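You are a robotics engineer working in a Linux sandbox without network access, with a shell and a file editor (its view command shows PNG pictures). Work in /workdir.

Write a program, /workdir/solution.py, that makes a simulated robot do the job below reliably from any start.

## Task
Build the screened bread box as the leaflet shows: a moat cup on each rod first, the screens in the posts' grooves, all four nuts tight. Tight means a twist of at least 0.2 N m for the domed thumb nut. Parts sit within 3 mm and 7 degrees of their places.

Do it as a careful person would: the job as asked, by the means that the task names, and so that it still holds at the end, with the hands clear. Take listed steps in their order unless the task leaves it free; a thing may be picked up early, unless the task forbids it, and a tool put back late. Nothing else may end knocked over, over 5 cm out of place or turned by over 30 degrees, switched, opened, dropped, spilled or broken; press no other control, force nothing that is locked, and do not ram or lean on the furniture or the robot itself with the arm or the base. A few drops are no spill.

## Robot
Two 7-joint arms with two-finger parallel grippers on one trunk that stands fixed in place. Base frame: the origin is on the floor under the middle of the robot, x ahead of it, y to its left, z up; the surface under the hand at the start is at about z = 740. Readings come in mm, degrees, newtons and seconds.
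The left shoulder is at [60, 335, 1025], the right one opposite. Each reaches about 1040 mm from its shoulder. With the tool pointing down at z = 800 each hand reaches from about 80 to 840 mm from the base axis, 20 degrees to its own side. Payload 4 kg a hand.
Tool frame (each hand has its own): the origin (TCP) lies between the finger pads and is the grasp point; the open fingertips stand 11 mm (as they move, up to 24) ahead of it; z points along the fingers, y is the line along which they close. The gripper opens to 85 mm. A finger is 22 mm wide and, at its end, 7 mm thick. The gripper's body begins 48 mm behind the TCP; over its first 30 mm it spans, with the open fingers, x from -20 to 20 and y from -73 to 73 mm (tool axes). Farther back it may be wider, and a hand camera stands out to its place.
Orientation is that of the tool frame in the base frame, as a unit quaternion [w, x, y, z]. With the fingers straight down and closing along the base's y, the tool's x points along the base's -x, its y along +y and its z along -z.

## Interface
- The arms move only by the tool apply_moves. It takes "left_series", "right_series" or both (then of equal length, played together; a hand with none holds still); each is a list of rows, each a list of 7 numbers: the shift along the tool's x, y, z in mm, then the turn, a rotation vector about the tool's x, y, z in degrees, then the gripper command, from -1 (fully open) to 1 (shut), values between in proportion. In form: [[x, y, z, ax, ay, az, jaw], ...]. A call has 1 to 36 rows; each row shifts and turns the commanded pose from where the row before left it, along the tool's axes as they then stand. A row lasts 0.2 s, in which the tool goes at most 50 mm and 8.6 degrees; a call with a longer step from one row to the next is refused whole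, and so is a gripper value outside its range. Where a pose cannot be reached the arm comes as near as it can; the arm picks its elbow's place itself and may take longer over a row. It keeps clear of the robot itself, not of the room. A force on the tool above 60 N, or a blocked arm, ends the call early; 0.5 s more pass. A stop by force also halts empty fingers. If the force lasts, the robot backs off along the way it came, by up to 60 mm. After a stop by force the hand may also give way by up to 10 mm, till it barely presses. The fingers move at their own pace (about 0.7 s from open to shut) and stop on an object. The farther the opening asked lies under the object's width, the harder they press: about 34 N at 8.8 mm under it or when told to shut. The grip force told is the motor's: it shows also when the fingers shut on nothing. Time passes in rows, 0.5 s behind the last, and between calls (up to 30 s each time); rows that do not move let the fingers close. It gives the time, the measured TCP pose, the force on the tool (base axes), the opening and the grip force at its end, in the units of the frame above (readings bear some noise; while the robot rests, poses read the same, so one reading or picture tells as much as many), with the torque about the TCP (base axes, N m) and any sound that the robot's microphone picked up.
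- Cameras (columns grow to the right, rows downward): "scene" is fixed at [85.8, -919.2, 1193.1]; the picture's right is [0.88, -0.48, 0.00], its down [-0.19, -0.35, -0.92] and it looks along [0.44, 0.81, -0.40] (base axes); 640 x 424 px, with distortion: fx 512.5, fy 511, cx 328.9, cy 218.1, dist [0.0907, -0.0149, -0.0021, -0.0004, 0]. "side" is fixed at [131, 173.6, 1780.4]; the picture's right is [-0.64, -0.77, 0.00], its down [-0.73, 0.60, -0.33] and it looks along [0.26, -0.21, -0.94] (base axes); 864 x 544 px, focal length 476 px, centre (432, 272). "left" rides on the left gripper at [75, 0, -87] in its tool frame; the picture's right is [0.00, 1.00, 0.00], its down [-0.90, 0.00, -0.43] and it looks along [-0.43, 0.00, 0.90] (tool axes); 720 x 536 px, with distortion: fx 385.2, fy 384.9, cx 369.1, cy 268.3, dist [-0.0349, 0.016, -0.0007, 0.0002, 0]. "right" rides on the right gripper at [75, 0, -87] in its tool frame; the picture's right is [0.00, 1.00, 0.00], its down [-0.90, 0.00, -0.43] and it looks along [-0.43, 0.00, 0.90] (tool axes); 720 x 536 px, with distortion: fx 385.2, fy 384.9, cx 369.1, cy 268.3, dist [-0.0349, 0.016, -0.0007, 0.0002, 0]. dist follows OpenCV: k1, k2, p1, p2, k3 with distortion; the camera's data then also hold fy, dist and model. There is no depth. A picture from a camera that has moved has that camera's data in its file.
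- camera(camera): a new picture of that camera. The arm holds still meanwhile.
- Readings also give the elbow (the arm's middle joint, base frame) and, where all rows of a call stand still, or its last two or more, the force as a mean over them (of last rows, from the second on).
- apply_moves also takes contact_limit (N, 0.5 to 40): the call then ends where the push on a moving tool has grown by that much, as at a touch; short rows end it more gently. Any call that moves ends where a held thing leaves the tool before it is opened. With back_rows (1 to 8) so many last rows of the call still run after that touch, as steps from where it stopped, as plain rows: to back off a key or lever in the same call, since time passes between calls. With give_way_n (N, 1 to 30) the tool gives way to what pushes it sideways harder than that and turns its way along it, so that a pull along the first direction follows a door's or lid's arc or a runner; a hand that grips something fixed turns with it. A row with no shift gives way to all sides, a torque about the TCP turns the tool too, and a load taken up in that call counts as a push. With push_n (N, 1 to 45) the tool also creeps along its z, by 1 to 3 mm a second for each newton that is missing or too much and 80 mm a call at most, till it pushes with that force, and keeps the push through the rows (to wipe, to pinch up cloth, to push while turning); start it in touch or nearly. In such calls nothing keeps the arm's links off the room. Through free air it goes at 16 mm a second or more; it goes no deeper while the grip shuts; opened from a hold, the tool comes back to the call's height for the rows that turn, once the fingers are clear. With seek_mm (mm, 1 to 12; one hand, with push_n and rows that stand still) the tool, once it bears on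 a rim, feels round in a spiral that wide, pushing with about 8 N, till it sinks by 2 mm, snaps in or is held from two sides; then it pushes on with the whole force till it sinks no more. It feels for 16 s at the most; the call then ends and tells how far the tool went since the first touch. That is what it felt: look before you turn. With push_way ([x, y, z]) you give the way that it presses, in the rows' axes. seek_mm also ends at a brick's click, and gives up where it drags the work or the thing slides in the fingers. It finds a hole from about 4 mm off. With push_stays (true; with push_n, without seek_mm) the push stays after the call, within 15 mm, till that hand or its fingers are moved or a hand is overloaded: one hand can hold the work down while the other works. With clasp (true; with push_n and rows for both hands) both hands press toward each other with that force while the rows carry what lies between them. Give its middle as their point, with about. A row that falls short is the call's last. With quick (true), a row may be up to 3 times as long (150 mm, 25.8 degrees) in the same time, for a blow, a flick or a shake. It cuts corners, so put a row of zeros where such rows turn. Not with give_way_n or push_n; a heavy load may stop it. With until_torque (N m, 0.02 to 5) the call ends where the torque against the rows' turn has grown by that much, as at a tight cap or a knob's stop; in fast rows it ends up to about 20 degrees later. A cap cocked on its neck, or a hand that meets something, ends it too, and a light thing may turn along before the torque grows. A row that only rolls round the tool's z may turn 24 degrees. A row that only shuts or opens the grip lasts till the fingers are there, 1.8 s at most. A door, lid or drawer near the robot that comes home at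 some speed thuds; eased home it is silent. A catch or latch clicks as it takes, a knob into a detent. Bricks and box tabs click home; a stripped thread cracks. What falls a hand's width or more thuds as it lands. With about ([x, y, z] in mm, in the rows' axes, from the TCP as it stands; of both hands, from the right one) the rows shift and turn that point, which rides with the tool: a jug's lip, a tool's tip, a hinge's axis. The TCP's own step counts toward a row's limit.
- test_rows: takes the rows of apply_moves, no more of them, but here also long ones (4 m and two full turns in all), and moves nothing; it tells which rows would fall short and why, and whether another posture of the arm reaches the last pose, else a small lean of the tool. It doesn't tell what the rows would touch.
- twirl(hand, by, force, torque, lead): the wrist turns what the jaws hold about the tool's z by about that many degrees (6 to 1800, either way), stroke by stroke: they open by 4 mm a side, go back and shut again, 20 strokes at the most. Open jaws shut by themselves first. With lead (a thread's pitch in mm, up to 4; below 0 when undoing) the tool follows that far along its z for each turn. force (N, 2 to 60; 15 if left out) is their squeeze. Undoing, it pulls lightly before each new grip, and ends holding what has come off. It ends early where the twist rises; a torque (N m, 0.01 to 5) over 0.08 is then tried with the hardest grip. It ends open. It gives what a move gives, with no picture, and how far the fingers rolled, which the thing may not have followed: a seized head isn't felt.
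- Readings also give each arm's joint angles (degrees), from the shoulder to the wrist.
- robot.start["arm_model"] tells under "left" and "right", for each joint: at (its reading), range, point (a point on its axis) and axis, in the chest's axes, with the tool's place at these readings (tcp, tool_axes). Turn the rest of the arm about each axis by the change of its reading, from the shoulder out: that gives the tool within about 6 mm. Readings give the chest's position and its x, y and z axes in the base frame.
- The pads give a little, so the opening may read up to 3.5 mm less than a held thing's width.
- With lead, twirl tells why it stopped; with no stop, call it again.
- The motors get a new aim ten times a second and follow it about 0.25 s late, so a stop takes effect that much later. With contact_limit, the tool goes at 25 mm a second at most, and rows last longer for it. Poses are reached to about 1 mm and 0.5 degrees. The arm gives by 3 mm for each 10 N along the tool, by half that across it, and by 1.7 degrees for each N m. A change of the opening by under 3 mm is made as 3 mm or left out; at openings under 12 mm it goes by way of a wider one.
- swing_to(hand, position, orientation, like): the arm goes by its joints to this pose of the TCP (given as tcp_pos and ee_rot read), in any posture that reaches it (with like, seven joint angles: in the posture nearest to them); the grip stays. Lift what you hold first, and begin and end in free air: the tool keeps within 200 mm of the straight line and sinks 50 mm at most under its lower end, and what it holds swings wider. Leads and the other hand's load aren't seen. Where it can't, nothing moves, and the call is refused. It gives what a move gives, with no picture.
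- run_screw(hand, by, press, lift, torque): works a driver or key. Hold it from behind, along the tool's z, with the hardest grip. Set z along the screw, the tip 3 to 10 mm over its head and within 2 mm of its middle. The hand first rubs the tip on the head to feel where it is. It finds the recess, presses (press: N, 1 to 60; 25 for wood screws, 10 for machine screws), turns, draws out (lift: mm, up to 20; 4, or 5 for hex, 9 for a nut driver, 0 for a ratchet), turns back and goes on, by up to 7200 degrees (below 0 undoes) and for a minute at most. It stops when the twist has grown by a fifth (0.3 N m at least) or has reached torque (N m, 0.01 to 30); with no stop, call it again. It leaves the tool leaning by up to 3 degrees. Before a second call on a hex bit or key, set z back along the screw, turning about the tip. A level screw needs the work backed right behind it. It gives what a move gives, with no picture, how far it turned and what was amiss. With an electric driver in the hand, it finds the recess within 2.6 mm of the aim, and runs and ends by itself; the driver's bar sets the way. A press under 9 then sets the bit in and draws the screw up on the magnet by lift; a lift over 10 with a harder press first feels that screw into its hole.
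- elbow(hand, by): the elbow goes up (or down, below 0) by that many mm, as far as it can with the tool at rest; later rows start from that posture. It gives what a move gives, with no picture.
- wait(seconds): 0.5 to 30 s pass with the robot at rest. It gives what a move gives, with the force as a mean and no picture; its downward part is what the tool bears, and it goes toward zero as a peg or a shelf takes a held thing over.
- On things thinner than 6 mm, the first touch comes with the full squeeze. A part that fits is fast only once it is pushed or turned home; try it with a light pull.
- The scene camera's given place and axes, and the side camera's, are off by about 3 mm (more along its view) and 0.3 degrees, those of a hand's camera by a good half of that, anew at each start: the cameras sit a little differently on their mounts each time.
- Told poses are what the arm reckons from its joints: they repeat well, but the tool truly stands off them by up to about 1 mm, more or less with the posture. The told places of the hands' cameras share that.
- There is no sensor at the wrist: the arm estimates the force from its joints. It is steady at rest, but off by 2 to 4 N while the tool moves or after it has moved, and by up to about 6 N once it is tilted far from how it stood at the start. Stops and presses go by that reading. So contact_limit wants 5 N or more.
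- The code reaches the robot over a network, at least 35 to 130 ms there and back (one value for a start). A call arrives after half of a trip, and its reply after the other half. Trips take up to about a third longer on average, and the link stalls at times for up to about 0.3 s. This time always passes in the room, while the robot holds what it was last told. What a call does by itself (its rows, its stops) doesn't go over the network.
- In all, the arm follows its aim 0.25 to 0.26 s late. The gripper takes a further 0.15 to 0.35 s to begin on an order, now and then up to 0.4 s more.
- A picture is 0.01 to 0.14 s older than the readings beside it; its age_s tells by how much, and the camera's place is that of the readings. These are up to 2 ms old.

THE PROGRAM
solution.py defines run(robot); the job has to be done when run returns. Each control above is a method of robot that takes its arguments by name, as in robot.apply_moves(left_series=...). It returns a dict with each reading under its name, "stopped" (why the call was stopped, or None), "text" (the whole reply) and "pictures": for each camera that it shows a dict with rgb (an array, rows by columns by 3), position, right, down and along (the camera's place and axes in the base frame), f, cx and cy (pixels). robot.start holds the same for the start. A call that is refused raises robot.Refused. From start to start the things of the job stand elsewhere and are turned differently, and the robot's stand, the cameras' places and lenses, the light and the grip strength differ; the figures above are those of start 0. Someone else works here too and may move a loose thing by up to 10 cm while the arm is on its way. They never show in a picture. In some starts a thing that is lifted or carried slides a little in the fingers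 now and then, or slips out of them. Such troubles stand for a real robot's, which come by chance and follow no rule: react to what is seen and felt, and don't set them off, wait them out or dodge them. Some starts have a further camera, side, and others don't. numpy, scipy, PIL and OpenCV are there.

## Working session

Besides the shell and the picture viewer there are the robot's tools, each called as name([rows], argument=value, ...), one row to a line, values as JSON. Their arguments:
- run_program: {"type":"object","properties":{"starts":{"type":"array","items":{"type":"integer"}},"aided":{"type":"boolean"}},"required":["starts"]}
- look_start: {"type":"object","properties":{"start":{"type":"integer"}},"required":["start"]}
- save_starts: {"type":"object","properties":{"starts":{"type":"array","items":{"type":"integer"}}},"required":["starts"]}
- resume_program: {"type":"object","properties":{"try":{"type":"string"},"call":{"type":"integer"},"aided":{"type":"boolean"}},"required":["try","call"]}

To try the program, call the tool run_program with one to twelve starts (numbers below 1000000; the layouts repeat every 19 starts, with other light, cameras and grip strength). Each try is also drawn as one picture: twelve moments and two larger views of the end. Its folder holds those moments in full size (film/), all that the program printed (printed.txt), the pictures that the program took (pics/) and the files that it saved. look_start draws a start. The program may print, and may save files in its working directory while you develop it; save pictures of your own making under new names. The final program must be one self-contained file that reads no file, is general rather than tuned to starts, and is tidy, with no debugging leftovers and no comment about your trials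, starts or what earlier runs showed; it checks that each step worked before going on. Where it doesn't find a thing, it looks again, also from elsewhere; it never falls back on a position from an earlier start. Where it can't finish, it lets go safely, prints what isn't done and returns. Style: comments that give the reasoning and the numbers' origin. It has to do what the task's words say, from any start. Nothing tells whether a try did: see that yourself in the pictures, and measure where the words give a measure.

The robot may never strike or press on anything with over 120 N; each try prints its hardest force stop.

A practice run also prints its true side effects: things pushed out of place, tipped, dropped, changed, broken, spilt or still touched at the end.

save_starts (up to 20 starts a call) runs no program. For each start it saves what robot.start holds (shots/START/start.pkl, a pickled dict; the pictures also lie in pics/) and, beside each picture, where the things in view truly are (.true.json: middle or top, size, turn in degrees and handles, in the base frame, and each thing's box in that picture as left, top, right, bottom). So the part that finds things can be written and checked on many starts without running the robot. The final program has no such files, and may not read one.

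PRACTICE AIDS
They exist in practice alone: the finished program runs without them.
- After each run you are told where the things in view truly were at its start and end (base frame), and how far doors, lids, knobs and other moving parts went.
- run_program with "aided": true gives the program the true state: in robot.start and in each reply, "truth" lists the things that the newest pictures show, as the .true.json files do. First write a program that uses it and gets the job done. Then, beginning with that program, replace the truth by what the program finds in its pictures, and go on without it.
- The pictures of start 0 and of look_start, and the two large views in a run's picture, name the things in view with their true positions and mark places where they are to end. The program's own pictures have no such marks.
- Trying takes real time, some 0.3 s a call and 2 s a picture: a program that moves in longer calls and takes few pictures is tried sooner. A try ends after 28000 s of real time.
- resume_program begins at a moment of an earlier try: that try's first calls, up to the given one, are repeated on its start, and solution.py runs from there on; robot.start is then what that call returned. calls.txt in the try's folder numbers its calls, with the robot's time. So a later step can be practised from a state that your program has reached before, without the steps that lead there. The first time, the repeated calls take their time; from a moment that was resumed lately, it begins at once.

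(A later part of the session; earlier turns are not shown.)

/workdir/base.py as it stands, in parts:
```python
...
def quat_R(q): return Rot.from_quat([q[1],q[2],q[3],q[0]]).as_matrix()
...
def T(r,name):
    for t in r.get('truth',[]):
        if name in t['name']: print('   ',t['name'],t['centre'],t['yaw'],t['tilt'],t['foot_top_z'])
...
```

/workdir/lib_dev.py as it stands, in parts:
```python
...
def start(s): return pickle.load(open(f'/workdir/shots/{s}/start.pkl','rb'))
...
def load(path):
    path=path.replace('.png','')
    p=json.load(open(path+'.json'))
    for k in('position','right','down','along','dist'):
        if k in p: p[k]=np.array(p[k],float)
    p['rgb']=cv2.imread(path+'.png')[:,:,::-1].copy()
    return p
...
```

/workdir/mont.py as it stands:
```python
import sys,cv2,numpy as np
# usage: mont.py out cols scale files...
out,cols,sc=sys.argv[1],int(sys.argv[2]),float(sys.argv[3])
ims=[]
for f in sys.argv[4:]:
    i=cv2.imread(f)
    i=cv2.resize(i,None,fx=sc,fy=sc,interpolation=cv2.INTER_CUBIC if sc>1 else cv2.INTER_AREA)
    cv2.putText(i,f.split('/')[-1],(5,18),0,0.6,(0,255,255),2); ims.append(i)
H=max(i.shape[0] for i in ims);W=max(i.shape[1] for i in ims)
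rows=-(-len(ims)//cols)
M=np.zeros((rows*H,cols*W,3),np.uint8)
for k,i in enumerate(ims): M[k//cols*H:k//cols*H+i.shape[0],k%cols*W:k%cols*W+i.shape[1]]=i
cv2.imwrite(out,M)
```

run_program(starts=[0,1,4,12])

```text
start 0: the program ran to its end; ended at 43 s after 28 calls; force stops 0; side effects: none; picture: runs/007_start0/film.png
truly, at the start (base frame, mm): bread box plinth middle [510.0, -40.0, 831.0], turned -90.0 degrees; rimmed floor board middle [541.0, 231.0, 768.0], turned -94.0 degrees; green roof board middle [501.0, -295.0, 769.0], turned -81.0 degrees; moat cup middle [293.0, -211.0, 756.0], turned -91.0 degrees; grooved post middle [371.0, -141.0, 792.0], turned -62.0 degrees; moat cup middle [285.0, -281.0, 756.0], turned -95.0 degrees; grooved post middle [354.0, -276.0, 792.0], turned 65.0 degrees; moat cup middle [300.0, -391.0, 756.0], turned -90.0 degrees; grooved post middle [315.0, -335.0, 792.0], turned 7.0 degrees; moat cup middle [355.0, -477.0, 756.0], turned 70.0 degrees; grooved post middle [504.0, -446.0, 792.0], turned -178.0 degrees; long fly screen middle [383.0, 245.0, 798.0], turned -105.0 degrees; long fly screen middle [350.0, 254.0, 798.0], turned -105.0 degrees; short fly screen middle [317.0, 263.0, 798.0], turned -105.0 degrees; short fly screen middle [284.0, 271.0, 798.0], turned -105.0 degrees; domed thumb nut middle [348.0, -10.0, 750.0], turned -51.0 degrees
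truly, at the end (base frame, mm): bread box plinth middle [510.0, -40.0, 831.0], turned -90.0 degrees; rimmed floor board middle [541.0, 231.0, 768.0], turned -94.0 degrees; green roof board middle [501.0, -295.0, 769.0], turned -81.0 degrees; moat cup middle [293.0, -211.0, 756.0], turned -91.0 degrees; grooved post middle [371.0, -141.0, 792.0], turned -62.0 degrees; moat cup middle [285.0, -281.0, 756.0], turned -95.0 degrees; grooved post middle [354.0, -276.0, 792.0], turned 65.0 degrees; moat cup middle [300.0, -391.0, 756.0], turned -90.0 degrees; grooved post middle [315.0, -335.0, 792.0], turned 7.0 degrees; moat cup middle [355.0, -477.0, 756.0], turned 70.0 degrees; grooved post middle [504.0, -446.0, 792.0], turned -178.0 degrees; long fly screen middle [383.0, 245.0, 798.0], turned -105.0 degrees; long fly screen middle [350.0, 254.0, 798.0], turned -105.0 degrees; short fly screen middle [317.0, 263.0, 798.0], turned -105.0 degrees; short fly screen middle [284.0, 271.0, 798.0], turned -105.0 degrees; domed thumb nut middle [348.0, -10.0, 750.0], turned -51.0 degrees
r [ 400 -480 1080] e [-0.8 -0.4  0.1] [ 0.11 -0.11  0.  ] F [-1.1, 1.3, 0.4] w 85.1 J [-78, 38, -97, 90, 38, 94, 162]
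l [ 400  400 1080] e [-0.1  0.2  0.2] [-0.11 -0.23  0.  ] F [0.4, -1.2, 0.4] w 85.1 J [-69, 15, -72, 94, 15, 82, 176]
l [ 458.8  330.  1051.3] e [-0.3  1.3  0.3] [ 0.13 -0.24  0.22] F [0.5, -1.1, 0.6] w 85.1 J [-36, 31, -61, 80, 23, 93, 156]
l [ 458.8   60.  1051.3] e [-0.5  0.9 -0.4] [ 0.36 -0.13  0.2 ] F [1.4, 0.6, 0.6] w 85.1 J [6, 40, -55, 64, 24, 96, 127]
l [ 463.    93.9 1033. ] e [ 0.6 -0.3 -0.4] [ 0.01  0.16 -0.23] F [-0.4, -0.1, 1.1] w 85.1 J [8, 27, -35, 79, 15, 79, 57]
l [ 529.3   65.4 1049.5] e [ 0.  -0.5 -0.1] [-0.26  0.1   0.07] F [-1.7, -1.0, 0.2] w 85.1 J [26, 17, -12, 91, 19, 51, -36]
l [ 528.8  330.  1049.5] e [ 0.8 -0.8  0.6] [-0.04  0.04 -0.36] F [-0.8, -1.4, 1.1] w 85.1 J [-4, 6, -4, 105, 0, 44, 0]
l [ 487.   326.1 1033. ] e [0.5 0.6 0.2] [ 0.01  0.16 -0.14] F [0.1, -1.5, 1.2] w 85.1 J [6, 17, 7, 88, -2, 75, -78]
l [ 400  450 1080] e [ 0.  -0.2  0.9] [-0.11 -0.11 -0.11] F [0.2, -2.5, 0.3] w 85.1 J [-16, 7, 4, 93, -1, 80, 20]
r [ 458.8 -330.  1051.3] e [ 0.2  0.2 -0.4] [-0.24  0.1  -0.09] F [0.2, -0.5, -1.7] w 85.1 J [-40, 40, -79, 80, 34, 99, 145]
r [ 458.8  -60.  1051.3] e [ 0.9 -1.7  0.5] [-0.11 -0.24  0.01] F [-0.1, -0.5, -1.6] w 85.1 J [2, 45, -68, 64, 33, 100, 120]
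r [ 463.   -93.9 1033. ] e [ 0.5 -1.4 -0.5] [ 0.01 -0.16  0.14] F [-0.1, 0.9, -1.1] w 85.1 J [0, 30, -50, 80, 23, 80, 50]
r [ 529.3  -65.4 1049.5] e [ 0.  -0.5 -0.2] [ 0.01  0.08 -0.01] F [0.7, -2.4, -1.9] w 85.1 J [16, 19, -26, 91, 26, 52, -42]
r [ 528.8 -330.  1049.5] e [ 0.3  0.5 -0.1] [-0.16 -0.18  0.2 ] F [-2.7, 0.0, -1.8] w 85.1 J [-16, 7, -18, 105, 4, 44, -3]
r [ 487.  -326.1 1033. ] e [ 0.5 -0.8 -0.1] [-0.32 -0.03  0.23] F [1.1, -0.7, -0.5] w 85.1 J [-6, 18, -9, 88, 3, 74, -83]
r [ 400 -450 1080] e [ 0.5 -1.   0.5] [ 0.11 -0.23 -0.11] F [0.5, 0.4, -0.9] w 85.1 J [-30, 7, -12, 92, 1, 80, 18]

start 1: the program ran to its end; ended at 37 s after 28 calls; force stops 0; side effects: none; picture: runs/007_start1/film.png
truly, at the start (base frame, mm): bread box plinth middle [503.0, -88.0, 831.0], turned -100.0 degrees; rimmed floor board middle [516.0, 186.0, 768.0], turned -88.0 degrees; green roof board middle [528.0, -383.0, 769.0], turned -104.0 degrees; moat cup middle [279.0, -257.0, 756.0], turned -101.0 degrees; grooved post middle [274.0, -175.0, 792.0], turned -64.0 degrees; moat cup middle [266.0, -343.0, 756.0], turned -91.0 degrees; grooved post middle [390.0, -279.0, 792.0], turned 71.0 degrees; moat cup middle [304.0, -418.0, 756.0], turned -94.0 degrees; grooved post middle [368.0, -345.0, 792.0], turned 3.0 degrees; moat cup middle [280.0, -526.0, 756.0], turned -54.0 degrees; grooved post middle [391.0, -507.0, 792.0], turned 178.0 degrees; long fly screen middle [373.0, 201.0, 798.0], turned -94.0 degrees; long fly screen middle [339.0, 203.0, 798.0], turned -94.0 degrees; short fly screen middle [305.0, 205.0, 798.0], turned -94.0 degrees; short fly screen middle [271.0, 207.0, 798.0], turned -94.0 degrees; domed thumb nut middle [266.0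, -27.0, 750.0], turned 69.0 degrees
truly, at the end (base frame, mm): bread box plinth middle [503.0, -88.0, 831.0], turned -100.0 degrees; rimmed floor board middle [516.0, 186.0, 768.0], turned -88.0 degrees; green roof board middle [528.0, -383.0, 769.0], turned -104.0 degrees; moat cup middle [279.0, -257.0, 756.0], turned -101.0 degrees; grooved post middle [274.0, -175.0, 792.0], turned -64.0 degrees; moat cup middle [266.0, -343.0, 756.0], turned -91.0 degrees; grooved post middle [390.0, -279.0, 792.0], turned 71.0 degrees; moat cup middle [304.0, -418.0, 756.0], turned -94.0 degrees; grooved post middle [368.0, -345.0, 792.0], turned 3.0 degrees; moat cup middle [280.0, -526.0, 756.0], turned -54.0 degrees; grooved post middle [391.0, -507.0, 792.0], turned 178.0 degrees; long fly screen middle [373.0, 201.0, 798.0], turned -94.0 degrees; long fly screen middle [339.0, 203.0, 798.0], turned -94.0 degrees; short fly screen middle [305.0, 205.0, 798.0], turned -94.0 degrees; short fly screen middle [271.0, 207.0, 798.0], turned -94.0 degrees; domed thumb nut middle [266.0, -27.0, 750.0], turned 69.0 degrees
r [ 400 -480 1080] e [-0.3  0.  -0.5] [ 0.   -0.34  0.  ] F [-0.5, 0.0, 1.9] w 85.1 J [24, 11, 59, 93, -10, 81, -144]
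l [ 400  400 1080] e [-0.3  0.1  0.3] [-0.11 -0.11  0.  ] F [0.5, -1.8, 0.9] w 85.1 J [-69, 15, -72, 93, 14, 82, 176]
l [ 458.8  330.  1051.3] e [-0.8  0.1  0.9] [-0.13  0.21 -0.22] F [-1.1, 0.4, 2.0] w 85.1 J [-36, 32, -61, 80, 23, 93, 156]
l [ 458.8   60.  1051.3] e [-0.6 -1.   0.6] [ 0.21  0.33 -0.25] F [-0.3, -1.3, 1.0] w 85.1 J [6, 40, -55, 63, 24, 97, 127]
l [ 463.    93.9 1033. ] e [ 0.1 -0.6 -0.1] [-0.15  0.18 -0.23] F [0.8, -1.4, -0.2] w 85.1 J [8, 26, -35, 80, 15, 79, 57]
l [ 529.3   65.4 1049.5] e [ 0.1 -0.3 -0.1] [-0.23  0.1  -0.04] F [-1.2, -2.5, 0.1] w 85.1 J [26, 17, -12, 92, 19, 50, -36]
l [ 528.8  330.  1049.5] e [-0.2 -1.   0.2] [0.   0.18 0.  ] F [0.3, -1.3, -1.5] w 85.1 J [-3, 6, -4, 105, 1, 44, -1]
l [ 487.   326.1 1033. ] e [-0.3 -0.   0.3] [0.01 0.16 0.02] F [-0.3, -0.6, 0.4] w 85.1 J [6, 17, 7, 88, -2, 75, -78]
l [ 400  450 1080] e [-0.6  0.3  0.8] [-0.   -0.23 -0.11] F [0.5, -1.2, -0.2] w 85.1 J [-16, 7, 4, 93, 0, 80, 20]
r [ 458.8 -330.  1051.3] e [-0.2 -0.9 -0.2] [-0.02 -0.13 -0.23] F [-0.5, -2.1, 2.5] w 85.1 J [34, 25, 52, 83, -16, 91, -162]
r [ 458.8  -60.  1051.3] e [ 0.5 -1.   0.3] [ 0.   -0.13  0.  ] F [-0.9, 0.2, 3.3] w 85.1 J [65, 49, 86, 67, -50, 112, -175]
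r [ 463.   -93.9 1033. ] e [-4.5 28.9 15.5] [ 6.27  7.09 72.83] F [0.1, -1.0, 0.7] w 85.1 J [66, 55, 99, 70, -58, 117, -176]
r [ 529.3  -65.4 1049.5] e [-71.7  -0.1  -1.7] [-23.05   0.04 161.5 ] F [-0.7, -1.0, 2.2] w 85.1 J [67, 55, 99, 70, -58, 117, -176]
r [ 528.8 -330.  1049.5] e [-70.1 265.5  -2.9] [-24.13   2.16 171.33] F [-0.1, -1.4, 1.4] w 85.1 J [66, 55, 99, 70, -58, 117, -176]
r [ 487.  -326.1 1033. ] e [-28.3 261.4  13.1] [  -6.92    6.5  -107.73] F [-0.8, -0.6, 2.7] w 85.1 J [67, 56, 100, 71, -59, 117, -176]
r [ 400 -450 1080] e [-25.1 504.9  29.2] [  -6.95    6.68 -107.66] F [0.9, -1.7, 2.1] w 85.1 J [75, 38, 66, 57, -40, 109, -132]

start 4: the program ran to its end; ended at 42 s after 28 calls; force stops 0; side effects: none; picture: runs/007_start4/film.png
truly, at the start (base frame, mm): bread box plinth middle [616.0, 0.0, 831.0], turned 178.0 degrees; rimmed floor board middle [644.0, 240.0, 768.0], turned -93.0 degrees; green roof board middle [621.0, -239.0, 769.0], turned -95.0 degrees; moat cup middle [421.0, -109.0, 756.0], turned -125.0 degrees; grooved post middle [465.0, -189.0, 792.0], turned -111.0 degrees; moat cup middle [392.0, -220.0, 756.0], turned -81.0 degrees; grooved post middle [462.0, -244.0, 792.0], turned 85.0 degrees; moat cup middle [394.0, -305.0, 756.0], turned -99.0 degrees; grooved post middle [473.0, -306.0, 792.0], turned -18.0 degrees; moat cup middle [411.0, -417.0, 756.0], turned -93.0 degrees; grooved post middle [559.0, -398.0, 792.0], turned 163.0 degrees; long fly screen middle [487.0, 294.0, 798.0], turned -88.0 degrees; long fly screen middle [453.0, 293.0, 798.0], turned -88.0 degrees; short fly screen middle [419.0, 292.0, 798.0], turned -88.0 degrees; short fly screen middle [385.0, 291.0, 798.0],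 turned -88.0 degrees; domed thumb nut middle [458.0, 131.0, 750.0], turned 45.0 degrees
truly, at the end (base frame, mm): bread box plinth middle [616.0, 0.0, 831.0], turned 178.0 degrees; rimmed floor board middle [644.0, 240.0, 768.0], turned -93.0 degrees; green roof board middle [621.0, -239.0, 769.0], turned -95.0 degrees; moat cup middle [421.0, -109.0, 756.0], turned -125.0 degrees; grooved post middle [465.0, -189.0, 792.0], turned -111.0 degrees; moat cup middle [392.0, -220.0, 756.0], turned -81.0 degrees; grooved post middle [462.0, -244.0, 792.0], turned 85.0 degrees; moat cup middle [394.0, -305.0, 756.0], turned -99.0 degrees; grooved post middle [473.0, -306.0, 792.0], turned -18.0 degrees; moat cup middle [411.0, -417.0, 756.0], turned -93.0 degrees; grooved post middle [559.0, -398.0, 792.0], turned 163.0 degrees; long fly screen middle [487.0, 294.0, 798.0], turned -88.0 degrees; long fly screen middle [453.0, 293.0, 798.0], turned -88.0 degrees; short fly screen middle [419.0, 292.0, 798.0], turned -88.0 degrees; short fly screen middle [385.0, 291.0, 798.0], turned -88.0 degrees; domed thumb nut middle [458.0, 131.0, 750.0], turned 45.0 degrees
r [ 400 -480 1080] e [-0.5 -0.8 -0.2] [ 0.23 -0.    0.  ] F [1.2, 0.2, 1.6] w 85.1 J [-78, 38, -97, 90, 38, 94, 162]
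l [ 400  400 1080] e [ 0.3 -0.1 -0.3] [-0.11 -0.11 -0.  ] F [-0.9, 0.4, 1.2] w 85.1 J [-69, 15, -72, 94, 14, 82, 176]
l [ 458.8  330.  1051.3] e [-0.3  0.3  0.4] [0.  0.1 0. ] F [0.4, 0.5, 1.0] w 85.1 J [-36, 32, -61, 80, 23, 93, 156]
l [ 458.8   60.  1051.3] e [-1.2 -0.2  0.1] [0.24 0.33 0.09] F [0.6, 1.1, -1.0] w 85.1 J [6, 40, -55, 64, 24, 97, 127]
l [ 463.    93.9 1033. ] e [ 0.2  0.  -0.3] [-0.01 -0.16  0.02] F [-0.3, 0.4, -0.2] w 85.1 J [8, 26, -35, 80, 15, 78, 57]
l [ 529.3   65.4 1049.5] e [-0.1 -0.3 -0.8] [-0.26  0.1   0.07] F [-0.8, 0.9, 0.0] w 85.1 J [26, 17, -12, 92, 19, 51, -36]
l [ 528.8  330.  1049.5] e [ 0.4 -0.5  0.3] [ 0.05 -0.07 -0.22] F [1.2, 0.2, 0.0] w 85.1 J [-3, 6, -4, 105, 1, 44, 0]
l [ 487.   326.1 1033. ] e [ 0.3  0.7 -0.2] [ 0.09  0.07 -0.23] F [0.5, 0.6, -0.2] w 85.1 J [6, 17, 7, 88, -2, 75, -78]
l [ 400  450 1080] e [0.7 0.3 0.4] [-0.11 -0.34 -0.34] F [-0.6, -0.2, -0.6] w 85.1 J [-16, 7, 4, 93, -1, 80, 21]
r [ 458.8 -330.  1051.3] e [-1.1 -1.   0.4] [ 0.09 -0.13 -0.24] F [0.6, 0.0, 4.2] w 85.1 J [-41, 40, -79, 80, 34, 99, 145]
r [ 458.8  -60.  1051.3] e [-0.5 -1.3  0.4] [-0.14  0.1  -0.33] F [0.0, -1.9, 1.7] w 85.1 J [2, 45, -68, 64, 33, 100, 120]
r [ 463.   -93.9 1033. ] e [-0.9 -0.7  0.9] [-0.15 -0.18  0.23] F [-0.2, 0.4, 2.7] w 85.1 J [0, 30, -51, 80, 24, 81, 50]
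r [ 529.3  -65.4 1049.5] e [-0.4  0.2  0.2] [-0.07 -0.04 -0.15] F [0.9, -1.1, 2.5] w 85.1 J [17, 18, -26, 91, 26, 52, -42]
r [ 528.8 -330.  1049.5] e [-0.7 -1.   0.6] [ 0.11 -0.07  0.02] F [-1.6, -0.8, 1.6] w 85.1 J [-16, 7, -18, 105, 3, 44, -3]
r [ 487.  -326.1 1033. ] e [-0.2  0.1  0.9] [0.07 0.09 0.23] F [0.7, 0.6, 4.1] w 85.1 J [-6, 18, -8, 88, 3, 75, -83]
r [ 400 -450 1080] e [-0.6 -0.6  1.4] [ 0.   -0.23  0.23] F [0.0, 0.6, 0.2] w 85.1 J [-30, 7, -12, 92, 1, 80, 18]

start 12: the program ran to its end; ended at 41 s after 28 calls; force stops 0; side effects: none; picture: runs/007_start12/film.png
truly, at the start (base frame, mm): bread box plinth middle [662.0, -1.0, 831.0], turned -90.0 degrees; rimmed floor board middle [718.0, 251.0, 768.0], turned -92.0 degrees; green roof board middle [694.0, -249.0, 769.0], turned -89.0 degrees; moat cup middle [508.0, -96.0, 756.0], turned 138.0 degrees; grooved post middle [577.0, -153.0, 792.0], turned -82.0 degrees; moat cup middle [495.0, -185.0, 756.0], turned -78.0 degrees; grooved post middle [568.0, -231.0, 792.0], turned 78.0 degrees; moat cup middle [510.0, -312.0, 756.0], turned -107.0 degrees; grooved post middle [570.0, -300.0, 792.0], turned 5.0 degrees; moat cup middle [499.0, -396.0, 756.0], turned 101.0 degrees; grooved post middle [591.0, -386.0, 792.0], turned 162.0 degrees; long fly screen middle [577.0, 266.0, 798.0], turned -83.0 degrees; long fly screen middle [543.0, 262.0, 798.0], turned -83.0 degrees; short fly screen middle [510.0, 258.0, 798.0], turned -83.0 degrees; short fly screen middle [476.0, 253.0, 798.0], turned -83.0 degrees; domed thumb nut middle [464.0, 108.0, 750.0], turned 168.0 degrees
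truly, at the end (base frame, mm): bread box plinth middle [662.0, -1.0, 831.0], turned -90.0 degrees; rimmed floor board middle [718.0, 251.0, 768.0], turned -92.0 degrees; green roof board middle [694.0, -249.0, 769.0], turned -89.0 degrees; moat cup middle [508.0, -96.0, 756.0], turned 138.0 degrees; grooved post middle [577.0, -153.0, 792.0], turned -82.0 degrees; moat cup middle [495.0, -185.0, 756.0], turned -78.0 degrees; grooved post middle [568.0, -231.0, 792.0], turned 78.0 degrees; moat cup middle [510.0, -312.0, 756.0], turned -107.0 degrees; grooved post middle [570.0, -300.0, 792.0], turned 5.0 degrees; moat cup middle [499.0, -396.0, 756.0], turned 101.0 degrees; grooved post middle [591.0, -386.0, 792.0], turned 162.0 degrees; long fly screen middle [577.0, 266.0, 798.0], turned -83.0 degrees; long fly screen middle [543.0, 262.0, 798.0], turned -83.0 degrees; short fly screen middle [510.0, 258.0, 798.0], turned -83.0 degrees; short fly screen middle [476.0, 253.0, 798.0], turned -83.0 degrees; domed thumb nut middle [464.0, 108.0, 750.0], turned 168.0 degrees
r [ 400 -480 1080] e [0.5 0.9 0.2] [-0.   -0.    0.11] F [-2.0, -0.1, 0.2] w 85.1 J [-78, 37, -95, 90, 36, 94, 164]
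l [ 400  400 1080] e [ 0.  -0.1  0.5] [-0.11 -0.23 -0.  ] F [0.6, -1.9, 1.2] w 85.1 J [-69, 15, -72, 94, 14, 82, 176]
l [ 458.8  330.  1051.3] e [ 0.5 -1.1  0.1] [ 0.34  0.1  -0.03] F [-0.7, -0.5, 1.2] w 85.1 J [-35, 32, -61, 80, 24, 93, 156]
l [ 458.8   60.  1051.3] e [-0.1  0.1  0.4] [-0.12 -0.02 -0.1 ] F [1.0, -0.9, -1.2] w 85.1 J [5, 40, -55, 64, 24, 96, 127]
l [ 463.    93.9 1033. ] e [ 0.3 -0.5  1. ] [-0.06  0.25  0.02] F [1.7, -1.7, 1.7] w 85.1 J [8, 27, -35, 79, 15, 79, 57]
l [ 529.3   65.4 1049.5] e [0.3 0.2 0.4] [-0.08 -0.05 -0.25] F [1.0, -1.3, -0.6] w 85.1 J [26, 17, -13, 91, 19, 51, -36]
l [ 528.8  330.  1049.5] e [ 0.3 -0.7  1. ] [ 0.16  0.04 -0.2 ] F [-0.5, -1.4, 1.5] w 85.1 J [-4, 6, -4, 105, 1, 44, 0]
l [ 487.   326.1 1033. ] e [ 0.7 -1.2  0.8] [ 0.07 -0.09 -0.23] F [-0.4, -1.1, 1.2] w 85.1 J [6, 17, 7, 88, -2, 75, -78]
l [ 400  450 1080] e [ 0.5 -0.9  1.2] [-0.11 -0.23 -0.11] F [0.7, -0.2, 0.9] w 85.1 J [-16, 7, 4, 93, -1, 80, 20]
r [ 458.8 -330.  1051.3] e [-0.5 -0.1  0.2] [0.13 0.21 0.22] F [-0.8, -0.3, 0.6] w 85.1 J [-40, 40, -78, 80, 33, 98, 146]
r [ 458.8  -60.  1051.3] e [-1.1  0.4 -0.6] [-0.21  0.33  0.25] F [-1.1, -0.9, -0.9] w 85.1 J [2, 45, -68, 63, 32, 100, 121]
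r [ 463.   -93.9 1033. ] e [-0.2  0.2  0.2] [0.   0.   0.14] F [-1.2, 0.4, -1.0] w 85.1 J [1, 30, -49, 79, 23, 81, 50]
r [ 529.3  -65.4 1049.5] e [-0.1  0.8  0.4] [-0.09 -0.04 -0.04] F [-0.6, 0.9, -1.1] w 85.1 J [18, 18, -24, 91, 25, 52, -41]
r [ 528.8 -330.  1049.5] e [-1.  -0.9  0.6] [ 0.22 -0.07  0.05] F [0.4, 1.5, 0.1] w 85.1 J [-15, 7, -16, 105, 3, 44, -2]
r [ 487.  -326.1 1033. ] e [-0.4  0.3  0.8] [-0.25  0.06  0.14] F [1.6, 0.5, -0.7] w 85.1 J [-5, 18, -8, 88, 3, 75, -83]
r [ 400 -450 1080] e [ 0.5 -0.2  1.3] [-0.11 -0.23  0.11] F [0.7, 0.6, -1.6] w 85.1 J [-29, 7, -11, 92, 1, 80, 18]
```

```bash
cd /workdir; ls runs; R=$(ls -d runs/* | tail -1); ls $R; F=($(ls $R/pics/*.png | grep -v 000_)); python3 mont.py v1.png 4 0.68 ${F[@]:0:12}
```

```text
002_start0
003_start0
004_start0
005_start0
006_start0
007_start0
007_start1
007_start12
007_start4
calls.txt
film
film.png
log.pkl
pics
printed.txt
solution.py
```

View /workdir/v1.png

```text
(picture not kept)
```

```bash
cd /workdir; ls; python3 - <<'E'
import pickle,numpy as np
from base import *
from lib_dev import start
for s in (0,4):
    L=pickle.load(open(f'runs/007_start{s}/log.pkl','rb'))
    last=None
    for n,k,r in L:
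        if 'clock' in r: last=r
        for h,p in r['pictures'].items():
            if h in('left','right'):
                R=quat_R(last[h+'_ee_rot']); C=np.stack([p['right'],p['down'],p['along']],1)
                print(s,h,np.round(R.T@(p['position']-last[h+'_tcp_pos']),1),np.round(R.T@p['along'],4),np.round(R.T@p['right'],4))
for s in range(19):
    d=start(s); print(s,[round(x) for x in d['left_joint angles']],[round(x) for x in d['right_joint angles']],d['pictures']['left']['f'],d['pictures']['left']['cx'],d['pictures']['left']['rgb'].shape[:2],d['pictures']['left']['dist'][:2])
E
```

```text
base.py
kin_test.py
lib_dev.py
mont.py
pics
rec.py
runs
shots
solution.py
start0
truths.txt
v1.png
v2.png
0 right [ 75.6  -0.3 -87.2] [-0.4309 -0.0012  0.9024] [-0.0008  1.      0.001 ]
0 left [ 76.2  -0.4 -87.5] [-0.4309 -0.0006  0.9025] [-0.0001  1.      0.0006]
0 left [ 76.   -0.2 -87.5] [-0.43   -0.0019  0.9029] [-0.0002  1.      0.0019]
0 left [ 76.2  -0.4 -87.4] [-0.4297 -0.0024  0.903 ] [-0.0009  1.      0.0023]
0 left [ 75.4   0.9 -87.5] [-0.4296  0.0006  0.903 ] [-0.0008  1.     -0.001 ]
0 left [ 74.3   0.8 -88.2] [-0.4307 -0.0003  0.9024] [-0.0015  1.     -0.0004]
0 left [ 73.9   0.3 -88.1] [-0.4289 -0.0008  0.9034] [-0.0001  1.      0.0008]
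0 left [ 74.6  -1.  -87.6] [-0.4304  0.0002  0.9026] [-0.0003  1.     -0.0003]
0 right [ 75.6   0.6 -87.1] [-0.4319  0.0004  0.9019] [0.0018 1.     0.0004]
0 right [ 75.2   0.  -87.1] [-0.4294  0.0006  0.9031] [-0.0002  1.     -0.0006]
0 right [ 75.2  -0.6 -87.1] [-0.431   0.0004  0.9024] [ 0.0003  1.     -0.0003]
0 right [ 74.9   0.3 -87.1] [-0.4311  0.0006  0.9022] [-0.0008  1.     -0.0009]
0 right [ 74.8   0.2 -87.2] [-0.4306  0.0002  0.9026] [-0.0005  1.     -0.0004]
0 right [ 75.    0.6 -87.2] [-0.4304 -0.002   0.9026] [-0.0019  1.      0.0013]
4 right [ 75.4  -0.3 -87.4] [-0.4302  0.0012  0.9027] [ 0.0004  1.     -0.001 ]
4 left [ 76.2  -0.3 -87.4] [-0.4296  0.      0.903 ] [ 0.0001  1.     -0.0001]
4 left [ 76.2  -0.5 -87.6] [-0.4295  0.0004  0.9031] [ 0.0006  1.     -0.0003]
4 left [ 76.3  -0.5 -87.2] [-0.4313 -0.0006  0.9022] [-0.0018  1.     -0.0001]
4 left [ 75.6   0.8 -87.3] [-0.4299  0.0008  0.9029] [-0.0004  1.0001 -0.001 ]
4 left [ 74.4   0.9 -88.1] [-0.431  -0.0014  0.9023] [-0.0016  1.0001  0.0008]
4 left [ 74.3   0.6 -88.1] [-0.4303 -0.0012  0.9027] [0.0008 1.     0.0017]
4 left [ 74.5  -1.  -87.7] [-0.4298  0.0006  0.9029] [ 0.001   1.     -0.0001]
4 right [ 75.4  -0.2 -87.4] [-0.4294  0.0002  0.9031] [ 0.0001  1.     -0.0001]
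4 right [ 75.8  -0.1 -87.2] [-0.431   0.0011  0.9024] [ 0.0013  1.     -0.0007]
4 right [ 75.   -0.2 -87.2] [-0.43   -0.0017  0.9029] [-0.0012  1.      0.0014]
4 right [ 74.4   0.2 -87.9] [-0.4299  0.0006  0.9029] [-0.      1.     -0.0007]
4 right [ 75.1  -0.1 -87.7] [-0.4312  0.002   0.9023] [ 0.0018  1.     -0.0014]
4 right [ 75.4   0.5 -86.8] [-0.431   0.0014  0.9024] [-0.0001  1.     -0.0016]
0 [-4, 33, -39, 82, 21, 73, 143] [-41, 36, -83, 88, 35, 87, 138] 385.2 369.1 (536, 720) [-0.0349  0.016 ]
1 [11, 35, -30, 67, 17, 82, 141] [13, 36, 51, 77, -28, 80, -143] 385.2 369.1 (536, 720) [-0.0349  0.016 ]
2 [0, 12, -27, 89, 6, 80, 152] [-6, 29, -42, 76, 19, 82, 146] 385.2 369.1 (536, 720) [-0.0349  0.016 ]
3 [16, 24, -26, 77, 11, 81, 138] [-25, 26, -54, 87, 22, 77, 149] 385.2 369.1 (536, 720) [-0.0349  0.016 ]
4 [-7, 32, -42, 84, 22, 73, 143] [-38, 39, -80, 93, 39, 81, 134] 385.2 369.1 (536, 720) [-0.0349  0.016 ]
5 [-25, 28, -60, 82, 25, 84, 145] [-3, 31, -41, 75, 20, 81, 143] 385.2 369.1 (536, 720) [-0.0349  0.016 ]
6 [14, 36, -27, 66, 15, 81, 142] [-30, 33, -57, 89, 28, 74, 148] 385.2 369.1 (536, 720) [-0.0349  0.016 ]
7 [-18, 25, -47, 83, 18, 79, 150] [5, 19, -33, 78, 10, 86, 143] 385.2 369.1 (536, 720) [-0.0349  0.016 ]
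8 [-28, 24, -58, 80, 20, 86, 151] [-23, 34, -60, 89, 31, 74, 139] 385.2 369.1 (536, 720) [-0.0349  0.016 ]
9 [-8, 27, -40, 79, 17, 80, 148] [-22, 32, -62, 82, 28, 83, 140] 385.2 369.1 (536, 720) [-0.0349  0.016 ]
10 [-14, 24, -42, 79, 16, 84, 153] [7, 23, -35, 81, 13, 80, 138] 385.2 369.1 (536, 720) [-0.0349  0.016 ]
11 [-27, 38, -75, 83, 37, 86, 133] [-29, 42, -62, 79, 37, 80, 147] 385.2 369.1 (536, 720) [-0.0349  0.016 ]
12 [-12, 30, -44, 87, 21, 72, 146] [-31, 38, -73, 91, 37, 78, 134] 385.2 369.1 (536, 720) [-0.0349  0.016 ]
13 [2, 19, -36, 80, 11, 85, 142] [-35, 35, -77, 86, 34, 86, 138] 385.2 369.1 (536, 720) [-0.0349  0.016 ]
14 [-8, 30, -39, 85, 19, 73, 146] [-25, 34, -64, 86, 30, 80, 139] 385.2 369.1 (536, 720) [-0.0349  0.016 ]
15 [-5, 30, -40, 76, 19, 82, 146] [-7, 32, -44, 79, 22, 78, 143] 385.2 369.1 (536, 720) [-0.0349  0.016 ]
16 [1, 33, -38, 74, 20, 79, 142] [32, 26, 65, 78, -23, 90, -149] 385.2 369.1 (536, 720) [-0.0349  0.016 ]
17 [33, 37, 64, 82, -33, 82, -149] [6, 21, -34, 78, 12, 84, 141] 385.2 369.1 (536, 720) [-0.0349  0.016 ]
18 [7, 22, -32, 82, 12, 79, 140] [-46, 34, -85, 87, 33, 90, 142] 385.2 369.1 (536, 720) [-0.0349  0.016 ]
```

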